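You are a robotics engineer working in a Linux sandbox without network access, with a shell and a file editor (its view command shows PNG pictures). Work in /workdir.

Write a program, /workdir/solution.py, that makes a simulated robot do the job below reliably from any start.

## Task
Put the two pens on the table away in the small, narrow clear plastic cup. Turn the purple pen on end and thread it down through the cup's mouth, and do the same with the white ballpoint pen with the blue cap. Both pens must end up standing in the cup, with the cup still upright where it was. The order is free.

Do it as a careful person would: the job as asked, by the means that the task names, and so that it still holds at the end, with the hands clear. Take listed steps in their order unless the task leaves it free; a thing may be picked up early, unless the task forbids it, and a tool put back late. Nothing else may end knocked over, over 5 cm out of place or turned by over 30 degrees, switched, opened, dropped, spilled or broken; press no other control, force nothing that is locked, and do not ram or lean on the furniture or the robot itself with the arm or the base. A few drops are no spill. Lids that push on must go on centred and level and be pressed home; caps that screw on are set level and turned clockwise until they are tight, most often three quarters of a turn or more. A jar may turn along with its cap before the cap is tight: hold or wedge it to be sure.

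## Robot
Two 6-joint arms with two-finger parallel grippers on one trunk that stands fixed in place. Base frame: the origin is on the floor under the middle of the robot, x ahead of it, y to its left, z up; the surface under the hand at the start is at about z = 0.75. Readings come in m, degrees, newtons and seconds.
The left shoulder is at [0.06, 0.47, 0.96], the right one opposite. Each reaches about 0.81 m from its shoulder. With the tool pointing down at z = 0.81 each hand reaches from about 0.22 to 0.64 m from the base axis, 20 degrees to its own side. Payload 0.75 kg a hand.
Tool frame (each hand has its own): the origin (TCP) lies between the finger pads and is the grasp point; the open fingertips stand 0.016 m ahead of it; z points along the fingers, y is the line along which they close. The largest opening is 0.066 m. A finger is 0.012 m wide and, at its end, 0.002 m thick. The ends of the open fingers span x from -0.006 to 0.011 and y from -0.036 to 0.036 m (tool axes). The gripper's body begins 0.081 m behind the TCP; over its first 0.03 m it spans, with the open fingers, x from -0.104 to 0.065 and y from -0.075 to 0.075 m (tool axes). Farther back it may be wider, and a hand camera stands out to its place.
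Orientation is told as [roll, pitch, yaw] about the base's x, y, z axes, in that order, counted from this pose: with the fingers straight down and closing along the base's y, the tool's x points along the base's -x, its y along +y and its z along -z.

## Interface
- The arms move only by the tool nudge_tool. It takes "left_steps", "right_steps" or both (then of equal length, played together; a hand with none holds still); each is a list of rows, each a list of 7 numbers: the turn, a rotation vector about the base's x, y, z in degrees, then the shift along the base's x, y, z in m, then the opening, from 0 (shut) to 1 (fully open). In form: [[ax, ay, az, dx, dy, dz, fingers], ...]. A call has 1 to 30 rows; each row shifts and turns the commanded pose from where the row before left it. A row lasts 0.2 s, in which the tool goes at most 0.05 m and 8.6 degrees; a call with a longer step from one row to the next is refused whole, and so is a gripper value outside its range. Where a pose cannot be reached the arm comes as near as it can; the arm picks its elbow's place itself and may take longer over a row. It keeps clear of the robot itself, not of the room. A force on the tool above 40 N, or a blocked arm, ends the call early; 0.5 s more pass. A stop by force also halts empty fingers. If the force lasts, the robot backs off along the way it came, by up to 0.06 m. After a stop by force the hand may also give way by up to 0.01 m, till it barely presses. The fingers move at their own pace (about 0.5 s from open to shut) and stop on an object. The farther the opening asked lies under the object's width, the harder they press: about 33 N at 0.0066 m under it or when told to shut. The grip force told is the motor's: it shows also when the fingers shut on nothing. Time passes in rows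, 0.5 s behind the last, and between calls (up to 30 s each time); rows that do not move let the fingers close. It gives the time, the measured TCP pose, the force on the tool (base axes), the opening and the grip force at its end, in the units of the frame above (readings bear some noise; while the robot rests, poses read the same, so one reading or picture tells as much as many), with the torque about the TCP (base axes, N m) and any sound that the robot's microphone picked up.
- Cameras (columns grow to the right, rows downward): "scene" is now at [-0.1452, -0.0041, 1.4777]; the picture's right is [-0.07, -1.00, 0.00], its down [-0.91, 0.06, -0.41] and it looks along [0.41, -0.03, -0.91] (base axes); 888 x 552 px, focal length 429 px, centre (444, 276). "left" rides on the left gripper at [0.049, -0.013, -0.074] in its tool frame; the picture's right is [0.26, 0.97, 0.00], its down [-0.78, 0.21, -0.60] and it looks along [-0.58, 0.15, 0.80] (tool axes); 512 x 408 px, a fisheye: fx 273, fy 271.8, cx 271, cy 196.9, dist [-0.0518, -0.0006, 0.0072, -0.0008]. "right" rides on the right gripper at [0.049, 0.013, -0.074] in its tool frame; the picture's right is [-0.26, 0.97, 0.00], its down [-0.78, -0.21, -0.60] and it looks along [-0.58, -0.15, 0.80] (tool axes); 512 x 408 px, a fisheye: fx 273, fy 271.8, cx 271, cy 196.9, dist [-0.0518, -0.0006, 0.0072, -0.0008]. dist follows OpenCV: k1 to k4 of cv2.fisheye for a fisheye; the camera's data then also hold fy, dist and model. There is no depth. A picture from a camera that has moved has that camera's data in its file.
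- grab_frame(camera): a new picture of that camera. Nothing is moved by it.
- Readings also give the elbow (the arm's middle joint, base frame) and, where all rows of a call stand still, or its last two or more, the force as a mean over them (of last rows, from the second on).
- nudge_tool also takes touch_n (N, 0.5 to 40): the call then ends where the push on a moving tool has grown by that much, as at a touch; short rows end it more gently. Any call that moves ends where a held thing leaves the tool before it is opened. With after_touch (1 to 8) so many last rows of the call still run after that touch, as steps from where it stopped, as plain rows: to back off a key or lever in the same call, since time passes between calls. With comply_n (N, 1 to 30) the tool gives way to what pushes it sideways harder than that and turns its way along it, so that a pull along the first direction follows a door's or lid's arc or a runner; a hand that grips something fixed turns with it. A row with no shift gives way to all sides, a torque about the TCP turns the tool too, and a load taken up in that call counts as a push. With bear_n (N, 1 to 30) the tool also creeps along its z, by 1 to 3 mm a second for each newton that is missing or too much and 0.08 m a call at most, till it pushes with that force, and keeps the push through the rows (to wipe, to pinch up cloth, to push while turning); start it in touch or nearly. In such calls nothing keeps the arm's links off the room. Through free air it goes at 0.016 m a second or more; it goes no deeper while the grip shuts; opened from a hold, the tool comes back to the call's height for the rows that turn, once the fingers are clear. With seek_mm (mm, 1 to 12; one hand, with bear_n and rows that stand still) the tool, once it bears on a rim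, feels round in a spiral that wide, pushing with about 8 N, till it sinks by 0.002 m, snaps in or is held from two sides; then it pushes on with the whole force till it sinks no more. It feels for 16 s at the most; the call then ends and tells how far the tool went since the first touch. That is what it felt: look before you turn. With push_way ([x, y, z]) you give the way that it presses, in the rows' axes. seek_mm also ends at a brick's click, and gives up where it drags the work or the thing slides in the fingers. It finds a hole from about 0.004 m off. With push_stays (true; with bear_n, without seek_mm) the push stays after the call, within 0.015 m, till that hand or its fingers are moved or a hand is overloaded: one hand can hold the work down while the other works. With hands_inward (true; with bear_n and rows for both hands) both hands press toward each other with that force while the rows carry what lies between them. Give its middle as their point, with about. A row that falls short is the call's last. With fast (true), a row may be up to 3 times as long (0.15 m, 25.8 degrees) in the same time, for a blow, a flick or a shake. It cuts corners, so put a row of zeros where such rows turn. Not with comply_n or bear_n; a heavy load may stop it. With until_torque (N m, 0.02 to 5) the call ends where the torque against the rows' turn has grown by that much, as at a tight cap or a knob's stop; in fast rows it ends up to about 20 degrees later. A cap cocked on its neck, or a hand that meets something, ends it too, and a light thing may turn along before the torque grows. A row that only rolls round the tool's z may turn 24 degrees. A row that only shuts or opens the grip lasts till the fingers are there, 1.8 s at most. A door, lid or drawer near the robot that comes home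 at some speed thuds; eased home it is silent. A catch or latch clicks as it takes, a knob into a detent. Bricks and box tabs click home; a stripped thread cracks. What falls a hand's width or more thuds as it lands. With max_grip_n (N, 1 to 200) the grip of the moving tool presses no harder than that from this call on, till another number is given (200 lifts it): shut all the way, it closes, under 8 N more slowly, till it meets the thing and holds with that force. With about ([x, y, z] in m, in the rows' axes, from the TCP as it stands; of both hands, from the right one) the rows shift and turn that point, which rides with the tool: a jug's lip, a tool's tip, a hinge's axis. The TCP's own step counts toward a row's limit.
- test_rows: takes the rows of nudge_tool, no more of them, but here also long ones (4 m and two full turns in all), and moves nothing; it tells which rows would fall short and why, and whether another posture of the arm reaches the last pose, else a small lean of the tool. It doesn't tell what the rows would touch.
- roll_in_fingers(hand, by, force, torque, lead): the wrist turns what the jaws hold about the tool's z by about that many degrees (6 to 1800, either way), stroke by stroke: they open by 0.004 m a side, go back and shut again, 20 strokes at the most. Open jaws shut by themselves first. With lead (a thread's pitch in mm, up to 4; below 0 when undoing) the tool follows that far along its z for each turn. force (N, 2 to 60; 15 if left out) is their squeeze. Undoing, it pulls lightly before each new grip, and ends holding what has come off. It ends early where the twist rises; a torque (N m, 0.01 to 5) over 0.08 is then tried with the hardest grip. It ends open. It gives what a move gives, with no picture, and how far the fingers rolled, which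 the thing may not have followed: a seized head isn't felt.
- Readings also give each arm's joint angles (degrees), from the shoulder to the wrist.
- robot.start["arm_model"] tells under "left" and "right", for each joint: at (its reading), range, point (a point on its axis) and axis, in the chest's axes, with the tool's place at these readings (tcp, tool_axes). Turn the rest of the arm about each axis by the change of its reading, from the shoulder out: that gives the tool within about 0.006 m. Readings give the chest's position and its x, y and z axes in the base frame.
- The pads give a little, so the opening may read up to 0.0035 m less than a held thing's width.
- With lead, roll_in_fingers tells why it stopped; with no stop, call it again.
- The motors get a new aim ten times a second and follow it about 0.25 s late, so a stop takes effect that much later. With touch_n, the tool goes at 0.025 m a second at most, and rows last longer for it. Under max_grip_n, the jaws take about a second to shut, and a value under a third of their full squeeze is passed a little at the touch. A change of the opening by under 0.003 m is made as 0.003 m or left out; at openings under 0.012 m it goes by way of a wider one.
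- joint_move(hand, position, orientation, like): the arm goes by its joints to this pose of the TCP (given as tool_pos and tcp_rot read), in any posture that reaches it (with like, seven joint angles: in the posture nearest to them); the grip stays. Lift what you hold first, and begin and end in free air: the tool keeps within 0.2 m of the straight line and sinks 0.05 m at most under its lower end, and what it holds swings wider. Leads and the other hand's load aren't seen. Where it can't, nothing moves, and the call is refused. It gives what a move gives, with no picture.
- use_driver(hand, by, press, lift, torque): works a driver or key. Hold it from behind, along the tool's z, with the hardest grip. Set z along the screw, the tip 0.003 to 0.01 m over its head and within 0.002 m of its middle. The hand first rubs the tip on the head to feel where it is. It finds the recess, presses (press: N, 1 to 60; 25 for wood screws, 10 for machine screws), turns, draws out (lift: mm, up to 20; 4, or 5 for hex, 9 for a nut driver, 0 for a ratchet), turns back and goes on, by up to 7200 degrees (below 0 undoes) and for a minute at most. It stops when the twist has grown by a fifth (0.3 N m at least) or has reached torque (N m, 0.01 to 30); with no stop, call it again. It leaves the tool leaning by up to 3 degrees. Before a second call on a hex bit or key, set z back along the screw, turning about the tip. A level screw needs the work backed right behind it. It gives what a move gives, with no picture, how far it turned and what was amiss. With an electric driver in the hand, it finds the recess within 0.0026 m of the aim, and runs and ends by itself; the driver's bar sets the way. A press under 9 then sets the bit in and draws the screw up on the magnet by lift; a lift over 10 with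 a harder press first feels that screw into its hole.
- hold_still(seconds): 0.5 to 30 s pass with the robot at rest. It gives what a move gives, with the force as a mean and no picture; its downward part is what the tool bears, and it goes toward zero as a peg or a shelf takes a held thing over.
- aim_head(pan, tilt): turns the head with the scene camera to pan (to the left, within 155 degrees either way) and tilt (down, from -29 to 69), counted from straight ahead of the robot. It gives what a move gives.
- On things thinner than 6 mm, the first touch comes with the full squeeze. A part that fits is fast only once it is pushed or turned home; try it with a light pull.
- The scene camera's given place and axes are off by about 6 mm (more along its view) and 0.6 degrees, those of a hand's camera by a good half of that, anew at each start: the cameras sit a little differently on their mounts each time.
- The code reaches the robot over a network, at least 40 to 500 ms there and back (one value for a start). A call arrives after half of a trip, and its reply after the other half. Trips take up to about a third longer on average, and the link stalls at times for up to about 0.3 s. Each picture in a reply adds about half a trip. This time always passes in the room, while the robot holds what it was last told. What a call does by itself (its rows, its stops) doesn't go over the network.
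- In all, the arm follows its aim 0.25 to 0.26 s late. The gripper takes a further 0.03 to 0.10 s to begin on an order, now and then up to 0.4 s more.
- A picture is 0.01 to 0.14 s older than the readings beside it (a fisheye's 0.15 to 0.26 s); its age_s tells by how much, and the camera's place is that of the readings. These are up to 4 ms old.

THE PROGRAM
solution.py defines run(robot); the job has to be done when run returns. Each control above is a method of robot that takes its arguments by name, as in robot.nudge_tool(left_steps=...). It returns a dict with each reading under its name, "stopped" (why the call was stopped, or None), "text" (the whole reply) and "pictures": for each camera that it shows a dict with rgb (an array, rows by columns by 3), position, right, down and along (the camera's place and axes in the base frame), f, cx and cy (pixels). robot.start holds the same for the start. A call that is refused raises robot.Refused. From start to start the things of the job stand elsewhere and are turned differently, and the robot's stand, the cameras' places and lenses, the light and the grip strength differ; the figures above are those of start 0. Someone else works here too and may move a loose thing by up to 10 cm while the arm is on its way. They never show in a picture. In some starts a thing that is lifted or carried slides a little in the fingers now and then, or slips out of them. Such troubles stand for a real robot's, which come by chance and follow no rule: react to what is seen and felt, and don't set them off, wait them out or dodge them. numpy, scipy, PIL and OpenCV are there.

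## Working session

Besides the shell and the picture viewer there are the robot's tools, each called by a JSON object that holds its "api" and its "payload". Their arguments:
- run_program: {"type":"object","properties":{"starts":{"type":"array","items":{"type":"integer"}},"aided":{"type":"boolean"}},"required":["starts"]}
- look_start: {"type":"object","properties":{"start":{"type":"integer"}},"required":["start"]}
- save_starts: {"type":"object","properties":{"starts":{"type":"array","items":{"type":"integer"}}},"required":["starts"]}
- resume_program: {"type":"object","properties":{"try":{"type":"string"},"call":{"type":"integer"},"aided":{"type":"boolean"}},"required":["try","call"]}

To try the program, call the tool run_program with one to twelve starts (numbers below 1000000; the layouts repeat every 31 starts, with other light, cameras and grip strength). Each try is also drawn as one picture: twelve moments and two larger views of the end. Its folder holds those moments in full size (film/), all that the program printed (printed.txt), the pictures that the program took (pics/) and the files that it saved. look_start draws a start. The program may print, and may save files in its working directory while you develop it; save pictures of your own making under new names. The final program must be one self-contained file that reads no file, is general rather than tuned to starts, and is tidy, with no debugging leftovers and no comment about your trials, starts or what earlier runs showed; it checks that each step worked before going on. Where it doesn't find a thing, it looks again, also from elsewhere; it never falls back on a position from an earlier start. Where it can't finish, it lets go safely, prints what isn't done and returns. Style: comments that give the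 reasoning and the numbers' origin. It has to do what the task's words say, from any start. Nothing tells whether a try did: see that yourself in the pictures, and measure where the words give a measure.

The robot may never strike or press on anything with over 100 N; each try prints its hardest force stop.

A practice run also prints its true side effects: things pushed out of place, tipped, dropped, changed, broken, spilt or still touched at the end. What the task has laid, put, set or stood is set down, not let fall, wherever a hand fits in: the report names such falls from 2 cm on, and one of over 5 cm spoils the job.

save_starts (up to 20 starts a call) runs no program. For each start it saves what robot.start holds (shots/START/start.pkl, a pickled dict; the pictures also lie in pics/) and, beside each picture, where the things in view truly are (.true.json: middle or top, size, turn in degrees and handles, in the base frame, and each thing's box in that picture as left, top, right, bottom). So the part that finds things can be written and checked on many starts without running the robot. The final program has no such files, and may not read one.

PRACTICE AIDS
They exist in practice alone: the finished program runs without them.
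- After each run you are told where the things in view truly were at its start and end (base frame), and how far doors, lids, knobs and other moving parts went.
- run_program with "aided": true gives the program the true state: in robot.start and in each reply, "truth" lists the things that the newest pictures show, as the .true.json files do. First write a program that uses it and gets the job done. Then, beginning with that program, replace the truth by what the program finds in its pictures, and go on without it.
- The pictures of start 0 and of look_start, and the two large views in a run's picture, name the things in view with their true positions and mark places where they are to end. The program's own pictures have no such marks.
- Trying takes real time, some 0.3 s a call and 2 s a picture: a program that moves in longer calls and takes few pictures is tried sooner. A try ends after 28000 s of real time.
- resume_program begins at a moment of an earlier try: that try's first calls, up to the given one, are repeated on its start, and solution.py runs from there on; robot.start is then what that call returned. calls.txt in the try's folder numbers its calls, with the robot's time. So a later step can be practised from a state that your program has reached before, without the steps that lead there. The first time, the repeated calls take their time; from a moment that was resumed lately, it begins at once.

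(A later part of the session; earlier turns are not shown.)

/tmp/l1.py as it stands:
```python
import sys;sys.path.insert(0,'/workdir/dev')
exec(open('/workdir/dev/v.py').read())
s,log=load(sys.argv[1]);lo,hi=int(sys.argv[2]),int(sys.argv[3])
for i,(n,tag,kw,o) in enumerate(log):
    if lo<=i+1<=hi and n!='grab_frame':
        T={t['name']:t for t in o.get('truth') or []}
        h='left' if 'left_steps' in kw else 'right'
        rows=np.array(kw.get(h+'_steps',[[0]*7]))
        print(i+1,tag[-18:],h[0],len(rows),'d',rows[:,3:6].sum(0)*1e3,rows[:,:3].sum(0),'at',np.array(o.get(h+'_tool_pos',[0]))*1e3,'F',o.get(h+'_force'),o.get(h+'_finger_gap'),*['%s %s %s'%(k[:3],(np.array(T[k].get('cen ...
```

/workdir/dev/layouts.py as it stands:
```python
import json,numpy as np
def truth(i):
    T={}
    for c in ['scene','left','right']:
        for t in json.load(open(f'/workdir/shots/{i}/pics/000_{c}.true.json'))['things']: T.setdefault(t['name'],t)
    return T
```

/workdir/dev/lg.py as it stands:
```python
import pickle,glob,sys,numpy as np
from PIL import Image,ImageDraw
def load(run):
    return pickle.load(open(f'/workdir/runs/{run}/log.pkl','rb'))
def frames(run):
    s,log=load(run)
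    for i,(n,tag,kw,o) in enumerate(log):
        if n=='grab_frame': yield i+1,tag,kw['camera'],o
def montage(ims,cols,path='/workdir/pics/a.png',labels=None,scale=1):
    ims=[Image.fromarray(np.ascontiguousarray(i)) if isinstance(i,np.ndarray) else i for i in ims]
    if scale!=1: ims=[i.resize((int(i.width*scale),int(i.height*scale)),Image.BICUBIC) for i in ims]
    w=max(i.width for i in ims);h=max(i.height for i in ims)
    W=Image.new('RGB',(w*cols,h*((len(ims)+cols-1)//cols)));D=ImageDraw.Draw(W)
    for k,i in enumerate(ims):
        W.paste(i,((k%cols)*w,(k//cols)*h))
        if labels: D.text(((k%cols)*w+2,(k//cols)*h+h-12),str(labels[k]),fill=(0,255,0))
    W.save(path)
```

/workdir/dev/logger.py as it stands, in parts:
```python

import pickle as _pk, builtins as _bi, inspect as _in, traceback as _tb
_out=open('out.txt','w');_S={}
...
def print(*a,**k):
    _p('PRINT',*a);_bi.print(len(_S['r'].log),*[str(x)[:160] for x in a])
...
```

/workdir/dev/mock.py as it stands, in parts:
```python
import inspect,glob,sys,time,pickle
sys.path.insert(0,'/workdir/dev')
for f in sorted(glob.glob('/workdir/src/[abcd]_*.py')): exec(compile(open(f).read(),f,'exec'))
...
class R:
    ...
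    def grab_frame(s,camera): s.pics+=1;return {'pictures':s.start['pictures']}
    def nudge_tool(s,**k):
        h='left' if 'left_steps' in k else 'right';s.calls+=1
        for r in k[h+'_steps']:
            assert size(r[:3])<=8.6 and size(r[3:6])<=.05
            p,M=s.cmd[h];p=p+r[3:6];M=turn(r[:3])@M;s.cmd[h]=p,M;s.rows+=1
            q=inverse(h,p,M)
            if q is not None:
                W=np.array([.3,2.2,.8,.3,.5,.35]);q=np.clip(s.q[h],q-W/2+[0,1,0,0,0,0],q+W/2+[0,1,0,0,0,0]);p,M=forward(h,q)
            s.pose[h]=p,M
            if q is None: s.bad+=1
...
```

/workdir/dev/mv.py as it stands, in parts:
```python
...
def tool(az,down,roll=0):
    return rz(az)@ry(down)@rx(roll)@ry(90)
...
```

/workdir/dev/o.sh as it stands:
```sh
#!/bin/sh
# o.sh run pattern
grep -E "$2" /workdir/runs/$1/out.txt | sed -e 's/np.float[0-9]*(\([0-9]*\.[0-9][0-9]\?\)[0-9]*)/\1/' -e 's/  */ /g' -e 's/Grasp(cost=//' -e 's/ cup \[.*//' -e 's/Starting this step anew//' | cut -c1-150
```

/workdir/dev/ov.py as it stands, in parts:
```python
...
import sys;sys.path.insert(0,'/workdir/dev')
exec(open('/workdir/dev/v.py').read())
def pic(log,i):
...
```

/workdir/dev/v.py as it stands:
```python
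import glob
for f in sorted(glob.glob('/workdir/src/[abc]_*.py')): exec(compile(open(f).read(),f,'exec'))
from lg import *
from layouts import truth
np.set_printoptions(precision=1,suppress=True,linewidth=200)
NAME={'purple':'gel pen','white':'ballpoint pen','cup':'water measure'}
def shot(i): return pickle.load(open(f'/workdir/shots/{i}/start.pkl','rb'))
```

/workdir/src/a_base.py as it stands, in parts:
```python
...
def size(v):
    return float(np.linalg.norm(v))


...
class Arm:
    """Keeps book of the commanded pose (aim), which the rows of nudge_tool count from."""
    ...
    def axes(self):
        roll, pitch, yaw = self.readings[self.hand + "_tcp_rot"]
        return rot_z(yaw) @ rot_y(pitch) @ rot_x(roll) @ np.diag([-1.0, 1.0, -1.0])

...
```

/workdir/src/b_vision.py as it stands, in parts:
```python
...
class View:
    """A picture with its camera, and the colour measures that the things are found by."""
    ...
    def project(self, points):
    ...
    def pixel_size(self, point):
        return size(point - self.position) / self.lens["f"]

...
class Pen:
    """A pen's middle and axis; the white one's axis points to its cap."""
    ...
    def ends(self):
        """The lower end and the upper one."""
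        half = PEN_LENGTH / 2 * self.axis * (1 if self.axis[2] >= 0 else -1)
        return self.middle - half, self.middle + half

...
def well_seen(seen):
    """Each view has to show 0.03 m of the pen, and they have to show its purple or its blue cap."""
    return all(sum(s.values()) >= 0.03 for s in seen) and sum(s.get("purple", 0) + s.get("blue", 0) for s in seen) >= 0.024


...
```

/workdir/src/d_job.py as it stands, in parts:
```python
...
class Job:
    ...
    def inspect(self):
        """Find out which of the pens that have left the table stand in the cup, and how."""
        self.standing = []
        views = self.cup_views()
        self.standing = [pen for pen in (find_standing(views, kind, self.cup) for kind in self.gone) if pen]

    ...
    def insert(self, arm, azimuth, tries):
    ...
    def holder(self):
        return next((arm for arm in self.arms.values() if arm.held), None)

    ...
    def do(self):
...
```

```bash
cd /workdir && python3 - <<'E'
import sys;sys.path.insert(0,'/workdir/dev')
exec(open('/workdir/dev/v.py').read())
for r,i in (('009_start35',19),('009_start12',20),('009_start38',20)):
    s,log=load(r);n,tag,kw,o=log[i-1]
    print(o['stopped'],'|',o['text'][-500:].replace('\n',' | '));print(np.array(kw.get('left_steps',kw.get('right_steps'))).round(4).tolist())
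E
cp solution.py /tmp/sol_009.py
cat > solution.py <<'E'
import numpy as np
def run(robot):
    for k in range(9):
        o=robot.nudge_tool(left_steps=[[0,0,0,0,0,0.016,0.0]])
        t=[t for t in o['truth'] if t['name']=='ballpoint pen']
        print(o['left_tool_pos'],o['left_finger_gap'],o['left_gripper_force'],o['stopped'],[(x['centre'],x['tilt'],x['foot_top_z']) for x in t])
        if k in (2,5): robot.grab_frame(camera='left')
E
head -22 runs/009_start35/calls.txt | tail -6 | cut -c1-150
```

```text
stopped in row 9 (left hand): the held thing left the tool; the commanded pose is now the measured one | : [2.8, -0.2, 2.3] | right_torque: [0.01, 0.25, 0.0] | right_finger_gap: 0.0659 | right_gripper_force: 0.0 | right_joint angles: [-0.3, -15.7, 0.0, 116.0, 0.9, 80.6, -0.3] | right_elbow: [0.0359, -0.4699, 1.2649] | left joints allow a turn about the tool's z of: [270.0, -70.0] | chest position: [-0.0001, -0.0, 0.9601] | chest axes: [[1.0, 0.0, 0.0], [0.0, 1.0, 0.0], [0.0, 0.0, 1.0]] | head pan, tilt: [0.1, 50.1] | stopped in row 9 (left hand): the held thing left the tool; the commanded pose is now the measured one
[[-0.2959, -1.0091, 0.0702, 0.0041, -0.0012, 0.0098, 0.0], [-0.2959, -1.0091, 0.0702, 0.0041, -0.0012, 0.0098, 0.0], [0.0, 0.0, 0.0, 0.0, 0.0, 0.0183, 0.0], [0.0, 0.0, 0.0, 0.0, 0.0, 0.0183, 0.0], [0.0, 0.0, 0.0, 0.0, 0.0, 0.0183, 0.0], [0.0, 0.0, 0.0, 0.0, 0.0, 0.0183, 0.0], [0.0, 0.0, 0.0, 0.0, 0.0, 0.0183, 0.0], [0.0, 0.0, 0.0, 0.0, 0.0, 0.0183, 0.0], [0.0, 0.0, 0.0, 0.0, 0.0, 0.0, 0.0]]
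stopped in row 8 (left hand): the held thing left the tool; the commanded pose is now the measured one | ce: [4.8, 0.1, 1.9] | right_torque: [0.05, 0.22, 0.04] | right_finger_gap: 0.066 | right_gripper_force: 0.1 | right_joint angles: [-0.6, -15.6, 0.0, 116.1, 0.7, 80.3, -0.7] | right_elbow: [0.0369, -0.4701, 1.265] | left joints allow a turn about the tool's z of: [200.0, -140.0] | chest position: [0.0002, 0.0, 0.9601] | chest axes: [[1.0, 0.0, 0.0], [0.0, 1.0, 0.0], [0.0, 0.0, 1.0]] | head pan, tilt: [-0.1, 50.0] | stopped in row 8 (left hand): the held thing left the tool; the commanded pose is now the measured one
[[-0.5267, -0.9204, 0.1323, 0.0034, -0.002, 0.0097, 0.0], [-0.5267, -0.9204, 0.1323, 0.0034, -0.002, 0.0097, 0.0], [0.0, 0.0, 0.0, 0.0, 0.0, 0.0183, 0.0], [0.0, 0.0, 0.0, 0.0, 0.0, 0.0183, 0.0], [0.0, 0.0, 0.0, 0.0, 0.0, 0.0183, 0.0], [0.0, 0.0, 0.0, 0.0, 0.0, 0.0183, 0.0], [0.0, 0.0, 0.0, 0.0, 0.0, 0.0183, 0.0], [0.0, 0.0, 0.0, 0.0, 0.0, 0.0183, 0.0], [0.0, 0.0, 0.0, 0.0, 0.0, 0.0, 0.0]]
stopped in row 4 (right hand): the held thing left the tool; the commanded pose is now the measured one | orce: [0.1, -1.8, -0.7] | right_torque: [0.1, 0.05, -0.04] | right_finger_gap: 0.0 | right_gripper_force: 5.4 | right_joint angles: [51.0, 39.7, 0.0, 80.0, 6.9, 52.2, 140.3] | right_elbow: [0.209, -0.2849, 1.1531] | right joints allow a turn about the tool's z of: [30.0, -310.0] | chest position: [0.0, -0.0001, 0.96] | chest axes: [[1.0, 0.0, 0.0], [0.0, 1.0, 0.0], [0.0, 0.0, 1.0]] | head pan, tilt: [0.0, 50.0] | stopped in row 4 (right hand): the held thing left the tool; the commanded pose is now the measured one
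[[0.5618, -0.5533, -0.1122, 0.002, 0.0019, 0.0085, 0.0], [0.0, 0.0, 0.0, 0.0, 0.0, 0.0183, 0.0], [0.0, 0.0, 0.0, 0.0, 0.0, 0.0183, 0.0], [0.0, 0.0, 0.0, 0.0, 0.0, 0.0183, 0.0], [0.0, 0.0, 0.0, 0.0, 0.0, 0.0183, 0.0], [0.0, 0.0, 0.0, 0.0, 0.0, 0.0183, 0.0], [0.0, 0.0, 0.0, 0.0, 0.0, 0.0183, 0.0], [0.0, 0.0, 0.0, 0.0, 0.0, 0.0, 0.0]]
17 30.2 s nudge_tool
18 32.4 s nudge_tool
19 35.4 s nudge_tool
20 37.0 s nudge_tool
21 39.6 s nudge_tool
22 43.5 s nudge_tool
```

{"api": "resume_program", "payload": {"try": "009_start35", "call": 18, "aided": true}}

```text
start 35: the program ran to its end; ended at 42 s after 11 calls; force stops 0; side effects: blue pen is still touched; picture: runs/010_start35/film.png
truly, at the start (base frame, m): gel pen middle [0.355, -0.13, 0.757], turned 59.0 degrees; water measure middle [0.488, -0.009, 0.788], turned -175.0 degrees; ballpoint pen middle [0.562, 0.193, 0.755], turned 170.0 degrees; PAID stamp middle [0.37, 0.35, 0.789], turned -90.0 degrees; orange middle [0.603, -0.275, 0.788]; apple middle [0.65, -0.203, 0.788], turned 90.0 degrees; fruit bowl middle [0.65, -0.25, 0.786], turned 90.0 degrees; ink pad middle [0.54, 0.34, 0.758], turned -90.0 degrees; apple middle [0.691, -0.274, 0.788], turned -170.0 degrees
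truly, at the end (base frame, m): gel pen middle [0.355, -0.13, 0.757], turned 59.0 degrees; water measure middle [0.488, -0.009, 0.788], turned -175.0 degrees; ballpoint pen middle [0.562, 0.197, 0.852], turned 168.0 degrees; stapler arm middle [0.68, 0.181, 0.791], turned to -0.0 degrees (shut 0.0, open 9.0); ink pad middle [0.54, 0.34, 0.758], turned -90.0 degrees; calculator TOTAL key middle [0.643, 0.347, 0.768], slid to -0.0 (shut 0.0, open 0.002); stapler middle [0.68, 0.18, 0.766], turned 90.0 degrees; calculator PLUS key middle [0.67, 0.347, 0.768], slid to -0.0 (shut 0.0, open 0.002); calculator TIMES key middle [0.643, 0.379, 0.768], slid to -0.0 (shut 0.0, open 0.002); calculator MINUS key middle [0.697, 0.347, 0.768], slid to -0.0 (shut 0.0, open 0.002); calculator 3 key middle [0.67, 0.379, 0.768], slid to -0.0 (shut 0.0, open 0.002); calculator 00 key middle [0.643, 0.411, 0.768], slid to -0.0 (shut 0.0, open 0.002); calculator 6 key middle [0.697, 0.379, 0.768], slid to -0.0 (shut 0.0, open 0.002); calculator 2 key middle [0.67, 0.411, 0.768], slid to -0.0 (shut 0.0, open 0.002); calculator 9 key middle [0.724, 0.379, 0.768], slid to -0.0 (shut 0.0, open 0.002); calculator 5 key middle [0.697, 0.411, 0.768], slid to -0.0 (shut 0.0, open 0.002)
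truly, parts that move: calculator 0 key slides from 0 (shut) to 2 (open) mm: -0 at the start, -0 to -0 on the way, -0 at the end; calculator 00 key slides from 0 (shut) to 2 (open) mm: -0 at the start, -0 to -0 on the way, -0 at the end; calculator TIMES key slides from 0 (shut) to 2 (open) mm: -0 at the start, -0 to -0 on the way, -0 at the end; stapler arm turns from 0 (shut) to 9 (open) degrees: -0 at the start, -0 to -0 on the way, -0 at the end; calculator TOTAL key slides from 0 (shut) to 2 (open) mm: -0 at the start, -0 to -0 on the way, -0 at the end; calculator PLUS key slides from 0 (shut) to 2 (open) mm: -0 at the start, -0 to -0 on the way, -0 at the end; calculator MINUS key slides from 0 (shut) to 2 (open) mm: -0 at the start, -0 to -0 on the way, -0 at the end; calculator 3 key slides from 0 (shut) to 2 (open) mm: -0 at the start, -0 to -0 on the way, -0 at the end
[0.5692, 0.2447, 0.769] 0.0092 22.0 None [([0.559, 0.195, 0.755], 1, [0.75, 0.76])]
[0.565, 0.2463, 0.7705] 0.0092 23.2 None [([0.555, 0.197, 0.756], 3, [0.751, 0.761])]
[0.5659, 0.2461, 0.7857] 0.01 0.7 None [([0.556, 0.196, 0.77], 3, [0.763, 0.777])]
[0.566, 0.246, 0.8022] 0.0105 0.8 None [([0.556, 0.199, 0.774], 17, [0.749, 0.798])]
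[0.5677, 0.2457, 0.8179] 0.0092 22.7 None [([0.557, 0.198, 0.789], 16, [0.765, 0.813])]
[0.5693, 0.245, 0.8345] 0.0092 23.1 None [([0.559, 0.198, 0.805], 16, [0.781, 0.829])]
[0.57, 0.2449, 0.8506] 0.0092 23.0 None [([0.56, 0.197, 0.821], 16, [0.797, 0.845])]
[0.5699, 0.245, 0.8657] 0.0092 22.9 None [([0.561, 0.197, 0.837], 16, [0.813, 0.861])]
[0.5706, 0.2448, 0.8808] 0.0092 23.1 None [([0.562, 0.197, 0.852], 16, [0.828, 0.876])]
```

```bash
cd /workdir && cp /tmp/sol_009.py solution.py; dev/o.sh 009_start48 "second|see_held|PRINT|anchor|find_standing" | tail -32; python3 /tmp/l1.py 009_start48 84 110 | cut -c1-140
```

```text
[30] see_held purple tip [ -0.6 -13.5 122.8] lean [0.6 2.7] dtip [ 2.5 -1.4 -2.8] [[129], [123]] ERR [ 0.1 -0.1 -0.7]
[34] see_held purple tip [ 2.5 1.6 94.9] lean [-0.3 1.4] dtip [ 1.6 -0.2 -0.4] [[126], [126]] ERR [ 0.2 0.4 -1.6]
[37] see_held purple tip [-0.1 -0.3 92.1] lean [0.4 2. ] dtip [-0.4 -0.1 -0.1] [[126], [126]] ERR [ 0.5 0.2 -1.4]
[43] see_held purple tip [ 0.4 -0.7 61.6] lean [0.3 1.7] dtip [ 0.6 -0.1 0.3] [[132], [126]] ERR [-0.3 0.4 -1. ]
[49] see_held purple tip [ 0.9 2.3 26.8] lean [0.5 1.7] dtip [-0.2 0.1 0.9] [[114], [111]] ERR [-0.4 0.5 0.2]
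[57] find_standing purple tip [2.3 4.8 3.5] lean [0.1 0.3] dtip [2.3 4.8 0. ] [[111], [114]] ERR [ 0.4 0.2 -0. ]
[80] anchor 0.63 [14.1 -1.9 2.4] [-4. 0.6 2.8]
[82] find_standing purple tip [2.1 4.7 3.5] lean [0.3 0.4] dtip [2.1 4.7 0. ] [[114], [114]] ERR [ 0.6 0.2 -0. ]
[82] second [-3. -8.9] [-3. -6.2 9.5] [ 0. -2.3] az 82
[85] see_held white tip [ 11.7 -49.6 187.7] lean [-0.6 -2.1] dtip [ 25.7 -12.4 6.2] [[48, 72], [36, 54]] ERR [ 3.9 0.8 -1.8]
[90] see_held white tip [-14.2 -19.8 127.9] lean [ 4. -2.2] dtip [-6.6 0.3 -0.4] [[48, 63], [36, 30]] ERR [ 0.9 1.5 -1.8]
[93] see_held white tip [ -1.1 -12.1 88.7] lean [-0.2 -1.2] dtip [ 1.8 -2.9 -2.9] [[48, 63], [30, 30]] ERR [ 1.6 -0.6 -1.8]
[97] see_held white tip [-6. -5.2 93.4] lean [ 1.2 -3.8] dtip [-2.3 3.7 1.4] [[48, 48], [36, 6]] ERR [-0.5 2. -1.3]
[101] see_held white tip [ -1.6 -14.6 90.3] lean [-0.6 -0.2] dtip [ 2.5 -4.8 -1.4] [[48, 60], [24, 24]] ERR [ 0.6 -0.9 -2.2]
[105] see_held white tip [ -5.7 -1. 100.7] lean [ 1.4 -5.9] dtip [-4.1 6.9 2. ] [[48, 45], [33, 9]] ERR [-1. 2.6 -1.2]
[109] see_held white tip [ 1.2 -18.5 85.2] lean [-1.6 1.2] dtip [ 2.8 -6.3 -2.3] [[51, 57], [24, 18]] ERR [ 0.2 0. -2.4]
[109] PRINT : the white pen does not come to rest over the mouth
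[120] anchor 0.45 [12.5 -0.4 0.3] [-3. -0.6 3.3]
[122] anchor 0.66 [6.9 2.1 5.9] [-5.2 0.9 1.5]
[124] find_standing purple tip [1.4 4.8 3.5] lean [0.7 0.5] dtip [1.4 4.8 0. ] [[111], [114]] ERR [ 0.3 0.4 -0. ]
[124] second [-3. -8.9] [-3. -6.2 9.5] [ 0. -2.3] az 76
[127] see_held white tip [ -1.3 -35.5 183.5] lean [-4.5 -3.1] dtip [12.3 4.3 5.7] [[42, 63], [36, 51]] ERR [7. 0.6 2.7]
[132] see_held white tip [-20.6 -19.3 129.6] lean [ 6.4 -2.8] dtip [-13.4 1.6 0.4] [[39, 75], [33, 15]] ERR [1.5 1.2 0.6]
[136] see_held white tip [ 6.8 -12.7 90.1] lean [-3.6 -0.9] dtip [ 7.4 -4.2 -4.2] [[39, 24], [21, 27]] ERR [ 2.3 0.1 -0.6]
[140] see_held white tip [ -4.6 -10.1 93.5] lean [ 1.4 -2.6] dtip [-1.8 1.3 2.1] [[42, 48], [27, 18]] ERR [ 2.2 0.7 -1.1]
[146] see_held white tip [-6.2 -8.7 57.3] lean [ 0.7 -2.5] dtip [-1.1 -0.5 -1.6] [[36, 30], [21, 30]] ERR [ 1.7 0.2 -1.2]
[152] see_held white tip [ 0.9 -8.4 25.1] lean [-2.2 -2.1] dtip [ 4.1 -0.6 -1.7] [[33, 9], [24, 9]] ERR [ 2.1 -0. -2.5]
[161] find_standing purple tip [-1.5 6.7 3.5] lean [ 1.4 -0.4] dtip [-1.5 6.7 0. ] [[108], [105]] ERR [-1.6 1.1 -0. ]
[161] find_standing white tip [-5.8 -8.4 3.5] lean [-0.4 1.9] dtip [-5.8 -8.4 -0. ] [[51, 18], [54, 54]] ERR [ 0.7 -1. -0. ]
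[161] find_standing white tip [ 0. -0. 3.5] lean [-0. 0.] dtip [ 0. -0. 0.] [[0, 0], [0, 0]] ERR [7. 5. 0.]
[164] PRINT The purple pen stands in the cup.
[164] PRINT The white pen stands in the cup.
86 _up/steer/go/glide r 5 d [-28.3   8.8   7.1] [ 1.  -0.2 -0.1] at [ 386.1   66.8 1050. ] F [13.7, 13.2, -1.9] 0.0094 gel [413 117 826] 90 
87 _up/steer/go/glide r 6 d [  7.3  18.1 -63.9] [-0.7  0.9  0.4] at [ 388.4   78.7 1001.4] F [-11.4, -14.6, 2.7] 0.0094 gel [413 117 826] 90
88 _up/steer/go/glide r 3 d [ 5.1  0.5 -1.9] [-0.   0.1 -0.1] at [ 391.2   80.8 1000.3] F [-13.4, -13.4, 2.8] 0.0094 gel [413 117 826] 90 ba
91 _up/steer/go/glide r 7 d [  0.4  11.6 -36.3] [ 0.2 -4.2  0.1] at [394.5  91.3 962.4] F [-10.6, -13.8, 3.5] 0.0094 gel [413 117 826] 90 ba
94 _up/steer/go/glide r 5 d [-3.2 -2.1 20.2] [ 2.  -0.5  0.1] at [392.5  92.1 965.5] F [11.8, 14.4, -5.5] 0.0094 gel [413 117 826] 90 bal [4
95 _up/steer/go/glide r 3 d [ 0.6 -0.8  1.3] [ 0.2 -0.  -0.3] at [392.6  91.9 965.8] F [12.0, 15.5, -5.6] 0.0094 gel [413 117 826] 90 bal [4
98 _up/steer/go/glide r 3 d [ 1.  -1.3 -2.2] [-1.9 -1.3 -0.3] at [394.2  89.9 961.3] F [13.3, 16.1, -6.8] 0.0094 gel [413 117 826] 90 bal [4
99 _up/steer/go/glide r 3 d [-0.6  2.9  9.9] [ 1.2 -0.3  0.5] at [392.8  90.8 963.9] F [-1.1, -0.6, -8.3] 0.0094 gel [413 117 826] 90 bal [4
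102 _up/steer/go/glide r 5 d [  0.9   1.2 -17.6] [ 0.7  1.6 -0. ] at [392.1  92.1 972.8] F [-9.5, -11.4, 3.8] 0.0094 gel [413 117 826] 90 ba
103 _up/steer/go/glide r 3 d [ -0.7  -2.4 -10.7] [-0.8  1.  -0.3] at [392.8  91.8 972.3] F [3.6, 3.0, 4.5] 0.0094 gel [413 117 826] 90 bal [
106 _up/steer/go/glide r 6 d [ 1.3 -0.1 16.8] [-1.9 -2.8  0.1] at [390.8  90.4 959.6] F [-3.2, -5.4, -6.9] 0.0094 gel [413 117 826] 90 bal [
107 _up/steer/go/glide r 3 d [2.2 0.2 5.1] [ 0.5 -0.7 -0.7] at [394.6  90.  959.1] F [-0.1, -2.5, -9.3] 0.0094 gel [413 117 826] 90 bal [410
110 y/back_off/fingers l 3 d [0. 0. 0.] [0. 0. 0.] at [324.4 226.  946.7] F [-2.7, 1.6, 1.6] 0.0659 gel [413 117 826] 90 bal [410  95 911] 9
```

```bash
cd /workdir && cat > /tmp/t2.py <<'E'
import sys;sys.path.insert(0,'/workdir/dev')
exec(open('/workdir/dev/v.py').read())
np.set_printoptions(suppress=True,precision=1,linewidth=200)
s,log=load(sys.argv[1]);h=sys.argv[2];name=NAME[sys.argv[3]]
R=dict(s)
for i,(n,tag,kw,o) in enumerate(log):
    R.update(o)
    if int(sys.argv[4])<=i+1<=int(sys.argv[5]) and n=='grab_frame' and kw['camera']=='scene':
        T={t['name']:t for t in o.get('truth') or []}
        if name not in T: continue
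        a=Arm(None,h,R);t=T[name]
        print(i+1,'centre in tool',a.axes.T@(np.array(t['centre'])-a.place)*1e3,'rot',R[h+'_tcp_rot'],'q',a.joints,t.get('yaw'),t.get('tilt'),t.get('foot_top_z'))
E
python3 /tmp/t2.py 009_start48 right white 83 153; cat /tmp/f1.py
```

```text
85 centre in tool [45.9 -7.8 14.8] rot [-0.2, -82.0, 81.8] q [  45.5   25.2   88.1  107.9   37.7 -118.1] -9.0 92 [0.939, 1.085]
90 centre in tool [46.6 -9.1 15. ] rot [3.8, -82.2, 78.0] q [  49.5   32.1   89.   120.9   38.  -131.7] -9.0 92 [0.879, 1.024]
93 centre in tool [48.4 -9.5 15.7] rot [-24.1, -82.2, 105.4] q [  50.3   37.7   87.7  127.8   39.9 -142.8] -9.0 92 [0.84, 0.986]
97 centre in tool [ 48.  -10.8  15.2] rot [-23.9, -83.4, 105.5] q [  50.3   37.7   87.8  128.3   41.  -142.7] -9.0 93 [0.844, 0.99]
101 centre in tool [ 48.1 -10.8  15.8] rot [-26.5, -81.6, 107.9] q [  50.3   37.2   87.9  126.9   39.5 -142.5] -9.0 92 [0.842, 0.988]
105 centre in tool [ 47.8 -10.9  15.5] rot [-33.0, -84.2, 114.1] q [  50.4   37.2   88.1  130.    41.4 -144.3] -9.0 94 [0.851, 0.996]
109 centre in tool [ 48.4 -10.2  15. ] rot [-28.8, -79.7, 109.9] q [  50.4   37.2   87.9  125.9   38.  -142.9] -9.0 90 [0.837, 0.982]
115 centre in tool [51.6  5.3 19.7] rot [1.1, 0.5, 0.0] q [ -0.7 -15.5 115.7   1.1  80.4  -0.9] -92.0 10 [0.978, 1.009]
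118 centre in tool [47.7 -9.3 15.7] rot [-14.8, -81.4, 91.7] q [  46.6   12.9  108.6  123.1   36.3 -136.1] -13.0 91 [0.931, 1.076]
124 centre in tool [47.8 -8.2 15.4] rot [-15.6, -81.5, 92.4] q [  46.6   13.1  108.3  123.2   36.3 -136.1] -13.0 91 [0.932, 1.077]
127 centre in tool [48.8 -8.6 15.4] rot [-25.0, -83.2, 100.5] q [  51.5   23.    94.4  128.8   31.1 -138.9] -14.0 93 [0.931, 1.076]
132 centre in tool [48.3 -8.9 15.9] rot [8.3, -81.9, 67.3] q [  52.3   30.    92.5  133.3   32.6 -140.5] -14.0 91 [0.878, 1.024]
136 centre in tool [ 49.6 -11.   15.8] rot [-40.9, -81.7, 116.3] q [  52.7   36.5   90.7  141.1   37.  -155.2] -14.0 92 [0.84, 0.986]
140 centre in tool [ 48.5 -10.5  15.6] rot [-11.8, -83.7, 87.1] q [  52.7   35.9   90.9  140.6   37.  -150.6] -15.0 93 [0.844, 0.989]
146 centre in tool [ 49.5 -10.4  15.6] rot [-22.6, -83.4, 98.2] q [  53.    40.2   91.2  144.4   40.5 -156.5] -14.0 93 [0.808, 0.954]
152 centre in tool [ 49.9 -11.4  15.6] rot [-28.4, -83.0, 103.9] q [  53.    44.4   90.1  146.4   43.  -160. ] -14.0 92 [0.777, 0.923]
import sys;sys.path.insert(0,'/workdir/dev')
exec(open('/workdir/dev/v.py').read())
run=sys.argv[1];lo,hi=int(sys.argv[2]),int(sys.argv[3])
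ims=[];lab=[]
s,log=load(run)
cup=None
for i,(n,tag,kw,o) in enumerate(log):
    for t in o.get('truth') or []:
        if t['name']=='water measure' and 'centre' in t: cup=np.array(t['centre'])
    if n=='grab_frame' and lo<=i+1<=hi:
        v=View(o['pictures'][kw['camera']]);c=v.project(cup+[0,0,.04]).astype(int)
        h=70 if kw['camera']=='scene' else 140
        im=Image.fromarray(o['pictures'][kw['camera']]['rgb']).crop((c[0]-h*3//4,c[1]-h,c[0]+h*3//4,c[1]+h)).resize((300,400),Image.BICUBIC)
        ims.append(im);lab.append(f'{i+1} {kw["camera"]}')
montage(ims,6,labels=lab)
```

```bash
cd /workdir && python3 /tmp/f1.py 009_start48 92 133
```

```text
(no output)
```

View /workdir/pics/a.png

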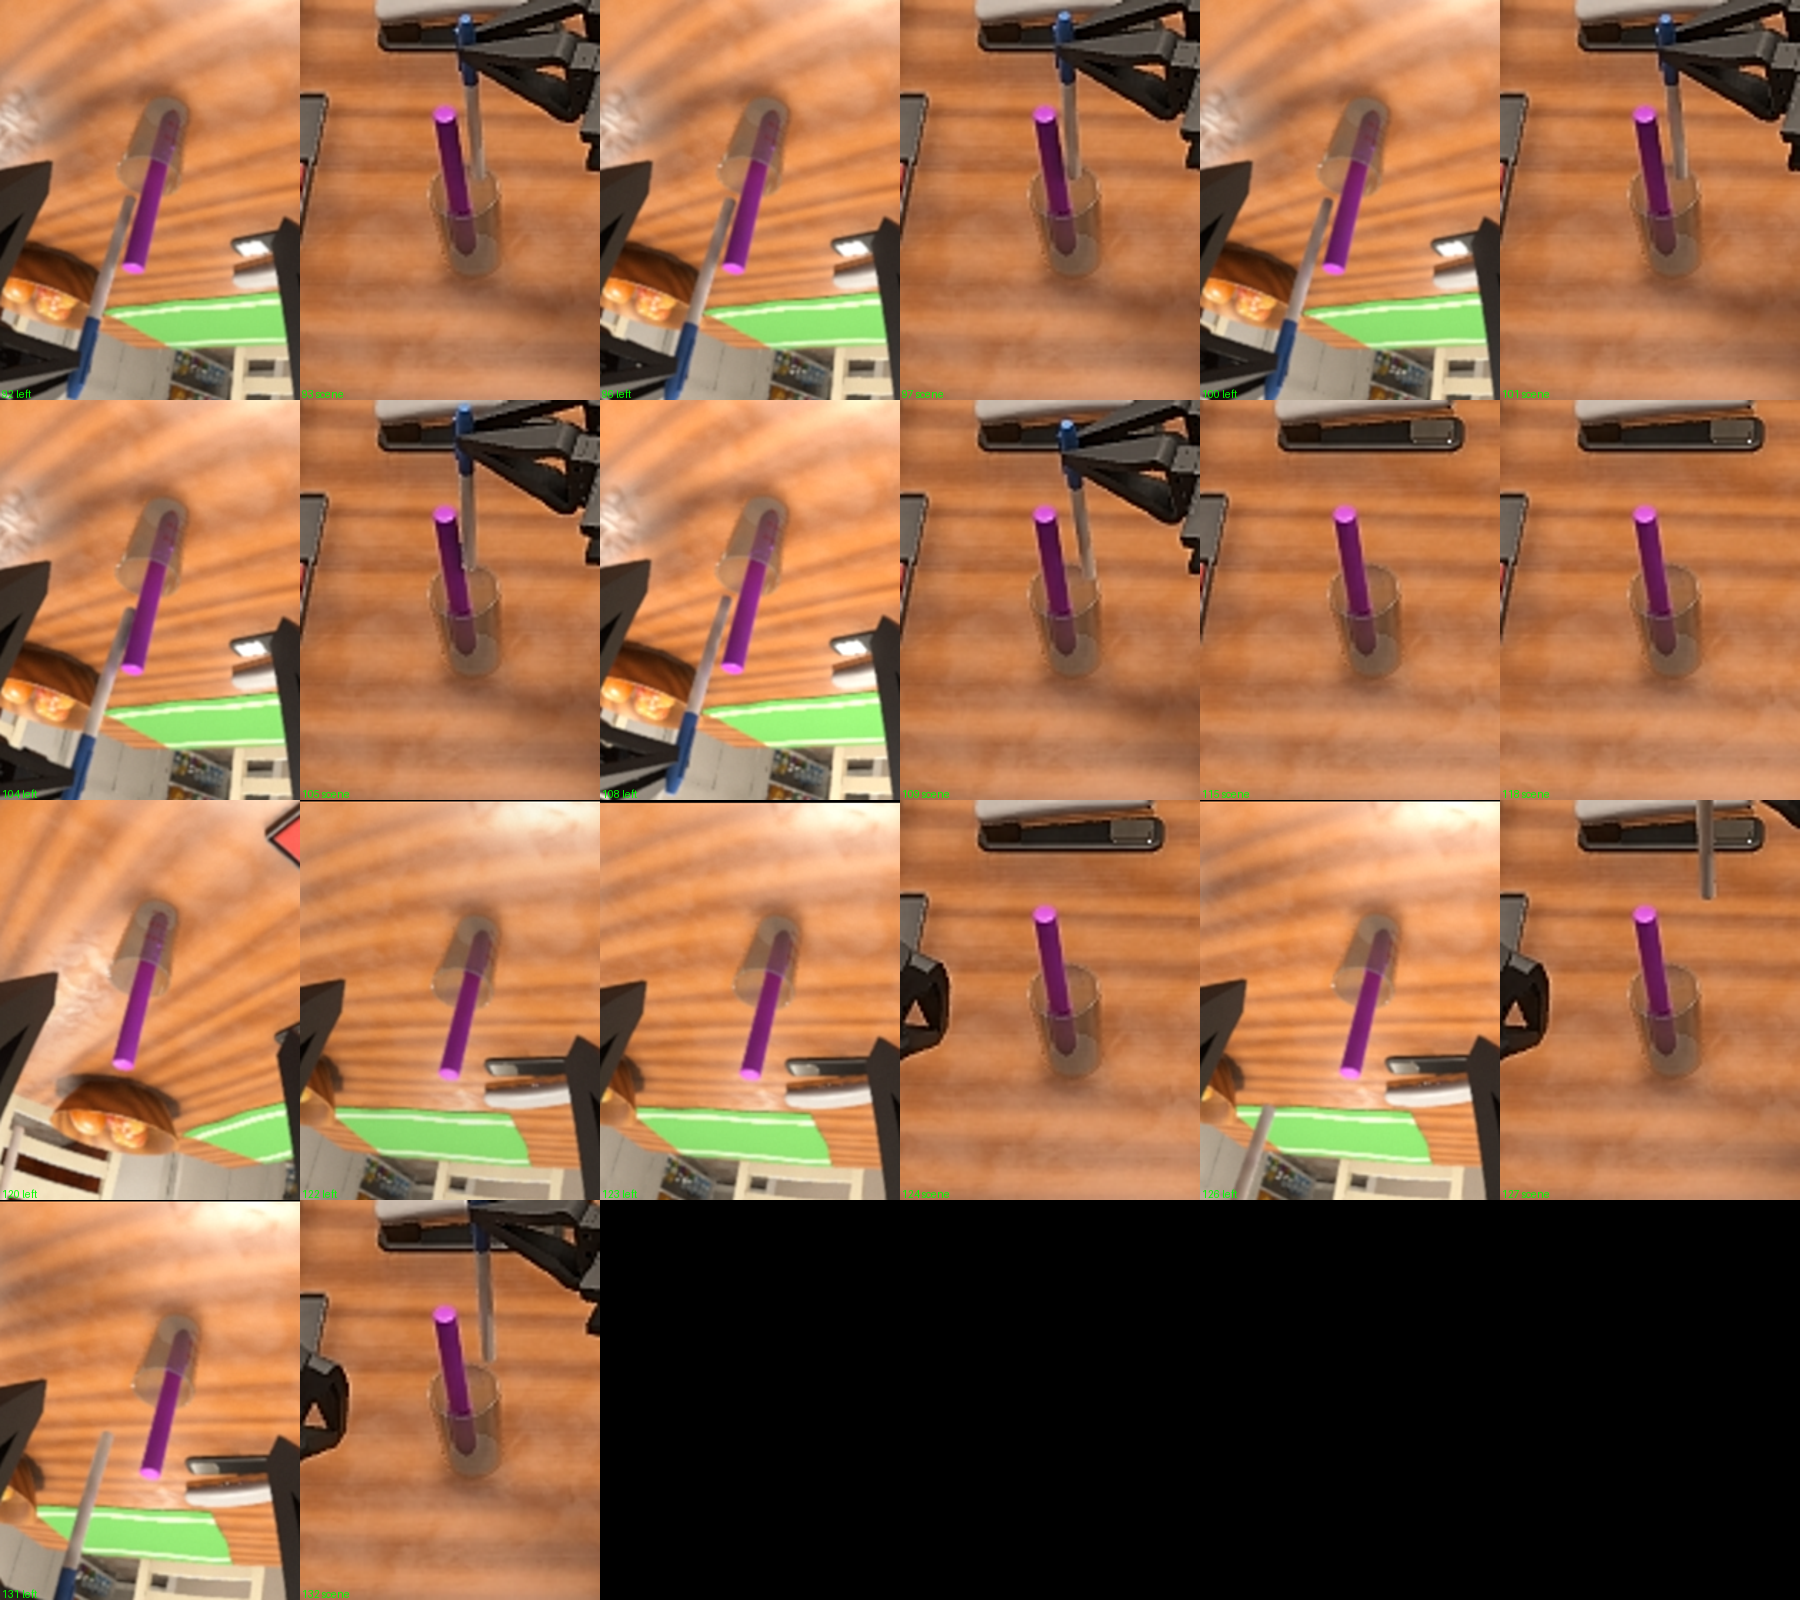

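```bash
cd /workdir && cat dev/v.py; cat > /tmp/b1.py <<'E'
import sys;sys.path.insert(0,'/workdir/dev')
exec(open('/workdir/dev/v.py').read())
np.set_printoptions(suppress=True,precision=2,linewidth=220)
s,log=load('009_start48')
for c in (109,132):
    n,tag,kw,o=log[c-1];v=View(o['pictures']['scene']);t={t['name']:t for t in o['truth']}['ballpoint pen']
    p=v.project(np.array(t['centre'])-[0,0,.035]).astype(int);print(c,p,v.pixel_size(np.array(t['centre'])))
    sl=np.s_[p[1],p[0]-9:p[0]+10]
    print(o['pictures']['scene']['rgb'][sl].T)
    for k in('white','warm','purple','hidden'):print(k,getattr(v,k)[sl])
E
python3 /tmp/b1.py
```

```text
import glob
for f in sorted(glob.glob('/workdir/src/[abc]_*.py')): exec(compile(open(f).read(),f,'exec'))
from lg import *
from layouts import truth
np.set_printoptions(precision=1,suppress=True,linewidth=200)
NAME={'purple':'gel pen','white':'ballpoint pen','cup':'water measure'}
def shot(i): return pickle.load(open(f'/workdir/shots/{i}/start.pkl','rb'))
109 [390 269] 0.0017572753156603516
[[ 90  86  85  84  84  83  84 177 192 192 197 199 201 145 116 123 154 181 191]
 [ 22  20  20  20  22  21  20 108 118 117 122 126 137  95  80  92 122 138 131]
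 [ 46  60  64  66  69  65  44  98  79  68  73  79  97  68  60  72 100 109  89]]
white [4.02 3.7  3.69 3.7  3.72 3.72 4.01 4.66 4.61 4.51 4.53 4.61 4.68 4.5  4.42 4.55 4.76 4.81 4.7 ]
warm [0.26 0.17 0.13 0.11 0.09 0.13 0.24 0.29 0.38 0.43 0.43 0.39 0.34 0.33 0.29 0.24 0.21 0.25 0.33]
purple [ 0.19  0.38  0.42  0.43  0.43  0.4   0.19 -0.05 -0.16 -0.22 -0.23 -0.2  -0.17 -0.15 -0.13 -0.11 -0.1  -0.12 -0.17]
hidden [0. 0. 0. 0. 0. 0. 0. 0. 0. 0. 0. 0. 0. 0. 0. 0. 0. 0. 0.]
132 [392 259] 0.0016708828232948544
[[ 95 101 104 125 211 199 199 199 199 200 197 160 126 112 140 156 195 191 194]
 [ 19  23  25  46 134 123 123 124 124 127 134 113  93  86 113 120 143 125 123]
 [ 86  93  87  75 114  76  70  71  73  78  92  86  77  72  98  98 110  81  75]]
white [3.62 3.72 3.87 4.36 4.8  4.62 4.52 4.52 4.54 4.6  4.69 4.67 4.59 4.58 4.73 4.78 4.8  4.65 4.57]
warm [0.05 0.05 0.1  0.22 0.29 0.4  0.44 0.44 0.43 0.4  0.34 0.28 0.23 0.19 0.18 0.21 0.28 0.36 0.41]
purple [ 0.55  0.52  0.43  0.16 -0.07 -0.19 -0.24 -0.24 -0.23 -0.21 -0.17 -0.12 -0.09 -0.08 -0.07 -0.09 -0.13 -0.18 -0.21]
hidden [0. 0. 0. 0. 0. 0. 0. 0. 0. 0. 0. 0. 0. 0. 0. 0. 0. 0. 0.]
```

```bash
cd /workdir && cat > dev/capture.py <<'E'
"""capture.py RUN...: replays a run's own program on its log and stores the arguments of measure() with the truth."""
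import sys,pickle,os,inspect,numpy as np,tempfile
NAME={'purple':'gel pen','white':'ballpoint pen','cup':'water measure'}
for run in sys.argv[1:]:
    d='/workdir/runs/'+run
    out=f'/workdir/cap/{run}.pkl'
    if os.path.exists(out): continue
    start,log=pickle.load(open(d+'/log.pkl','rb'))
    src=open(d+'/solution.py').read().split('import pickle as _pk')[0]
    G={'print':lambda *a:None};exec(compile(src,'sol','exec'),G)
    class R:
        Refused=type('Refused',(Exception,),{})
        def __init__(s): s.start=start;s.i=0;s.T={}
        def __getattr__(s,n):
            def f(**kw):
                m,tag,k,o=log[s.i];s.i+=1
                assert m==n,(s.i,m,n)
                for t in o.get('truth') or []: s.T[t['name']]=t
                return o
            return f
    r=R();job=G['Job'](r);cases=[];m0=G['measure']
    def measure(views,e,reach,lean,resting=False):
        o=m0(views,e,reach,lean,resting)
        who=inspect.stack(0)[1].function;arm=job.holder()
        cases.append(dict(run=run,call=r.i,who=who,views=[(v.lens,v.position,v.axes) for v in views],pen=(e.kind,e.middle,e.axis),reach=reach,lean=lean,resting=resting,
            cup=job.cup,T=dict(r.T),tool=arm and (arm.place,arm.axes),old=(o[0].middle.copy(),o[0].axis.copy(),o[1])))
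        return o
    G['measure']=measure
    try: job.do()
    except Exception as e: print(run,'replay ended',repr(e)[:80])
    pickle.dump(cases,open(out,'wb'));print(run,len(cases),r.i,len(log))
E
mkdir -p cap; ls -d runs/008_* runs/009_*; (python3 dev/capture.py $(cd runs; ls -d 008_*) > /tmp/c1.txt 2>&1 &  python3 dev/capture.py $(cd runs; ls -d 009_*) > /tmp/c2.txt 2>&1; wait); cat /tmp/c1.txt /tmp/c2.txt; du -sh cap; df -h /workdir | tail -1
```

```text
runs/008_start0
runs/008_start1
runs/008_start12
runs/008_start2
runs/008_start24
runs/008_start28
runs/009_start12
runs/009_start35
runs/009_start38
runs/009_start41
runs/009_start42
runs/009_start48
runs/009_start51
runs/009_start57
008_start0 replay ended TypeError("measure() got an unexpected keyword argument 'lying'")
008_start0 0 4 545
008_start1 replay ended TypeError("measure() got an unexpected keyword argument 'lying'")
008_start1 0 4 524
008_start12 replay ended TypeError("measure() got an unexpected keyword argument 'lying'")
008_start12 0 4 165
008_start2 replay ended TypeError("measure() got an unexpected keyword argument 'lying'")
008_start2 0 4 123
008_start24 replay ended TypeError("measure() got an unexpected keyword argument 'lying'")
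008_start24 0 4 120
008_start28 replay ended TypeError("measure() got an unexpected keyword argument 'lying'")
008_start28 0 4 131
009_start12 46 241 241
009_start35 31 137 137
009_start38 30 139 139
009_start41 25 120 120
009_start42 28 130 130
009_start48 34 164 164
009_start51 24 115 115
009_start57 26 118 118
302M	cap
/dev/vda        252G  3.9G   78G   5% /
```

```bash
cd /workdir && rm cap/008_* && sed -i "s/def measure(views,e,reach,lean,resting=False):/def measure(views,e,reach,lean,resting=False,lying=False):\n        resting=resting or lying/" dev/capture.py && (python3 dev/capture.py 008_start2 008_start24 008_start0 > /tmp/c1.txt 2>&1 &  python3 dev/capture.py 008_start12 008_start28 008_start1 > /tmp/c2.txt 2>&1; wait); cat /tmp/c1.txt /tmp/c2.txt
cat > dev/ev.py <<'E'
"""ev.py [kind]: the present measure() on the captured held-pen cases: error of the middle, jitter of the tip in the tool."""
import sys;sys.path.insert(0,'/workdir/dev')
exec(open('/workdir/dev/v.py').read())
from multiprocessing import Pool
kind=sys.argv[1] if len(sys.argv)>1 else 'white';verbose=len(sys.argv)>2
def one(f):
    rows=[]
    for c in pickle.load(open(f,'rb')):
        if c['who']!='see_held' or c['pen'][0]!=kind or NAME[kind] not in c['T']: continue
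        views=[]
        for lens,p,a in c['views']:
            v=View(lens);v.position,v.axes=p,a;views.append(v)
        pen,seen=measure(views,Pen(*c['pen']),c['reach'],c['lean'])
        cup=np.array(c['T'][NAME['cup']]['centre']);cup[2]=.75
        t=np.array(c['T'][NAME[kind]]['centre'])-cup
        P,A=c['tool']
        rows.append((c['run'],c['call'],(pen.middle-c['cup']-t)*1e3,A.T@(pen.ends()[0]-P)*1e3,[[round(x*1e3) for x in y.values()] for y in seen],(pen.ends()[0]-c['cup'])*1e3,well_seen(seen),c['reach']))
    return rows
if __name__=='__main__':
    allr=Pool(2).map(one,sorted(glob.glob('/workdir/cap/*.pkl')));E=[];J=[]
    for rows in allr:
        if not rows: continue
        near=[r for r in rows if r[7]<.03 and r[6]]
        j=[size(a[3]-b[3]) for a,b in zip(near,near[1:]) if b[1]-a[1]<9];e=[size(r[2]) for r in near];E+=e;J+=j
        print(rows[0][0],len(rows),'unseen',sum(not r[6] for r in rows),'err',np.array([np.mean(e),max(e)]),'jit',np.array([np.mean(j),max(j)]),'white',np.mean([[s[-1] for s in r[4]] for r in near],0))
        if verbose and rows[0][0] in sys.argv:
            for r in rows: print('   ',*r[1:6])
    print('ALL err %.2f %.2f jit %.2f %.2f'%(np.mean(E),np.percentile(E,95),np.mean(J),np.percentile(J,95)))
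E
time python3 dev/ev.py white
```

```text
008_start2 replay ended AttributeError("'Job' object has no attribute 'holder'")
008_start2 0 4 123
008_start24 replay ended AttributeError("'Job' object has no attribute 'holder'")
008_start24 0 4 120
008_start0 replay ended AttributeError("'Job' object has no attribute 'holder'")
008_start0 0 4 545
008_start12 replay ended AttributeError("'Job' object has no attribute 'holder'")
008_start12 0 4 165
008_start28 replay ended AttributeError("'Job' object has no attribute 'holder'")
008_start28 0 4 131
008_start1 replay ended AttributeError("'Job' object has no attribute 'holder'")
008_start1 0 4 524
009_start12 6 unseen 0 err [ 7.8 11. ] jit [1.3 2. ] white [65.4 85.8]
009_start35 6 unseen 0 err [2.1 3.8] jit [1.8 3. ] white [57.6 86.4]
009_start38 5 unseen 0 err [1.9 2.1] jit [0.6 0.6] white [63.  76.5]
009_start41 6 unseen 1 err [1.5 2.5] jit [1.7 2.7] white [45.  89.2]
009_start42 5 unseen 0 err [2.  3.7] jit [2.3 2.8] white [48. 87.]
009_start48 13 unseen 0 err [2.5 3.3] jit [5.5 9.5] white [47.5 19.6]
009_start51 5 unseen 2 err [2.3 3.1] jit [2.1 2.1] white [42.  82.5]
009_start57 5 unseen 0 err [3.  3.3] jit [0.8 1.2] white [49.5 87. ]
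ALL err 2.98 7.45 jit 2.68 7.80
real	0m8.194s
user	0m13.685s
sys	0m0.395s
```

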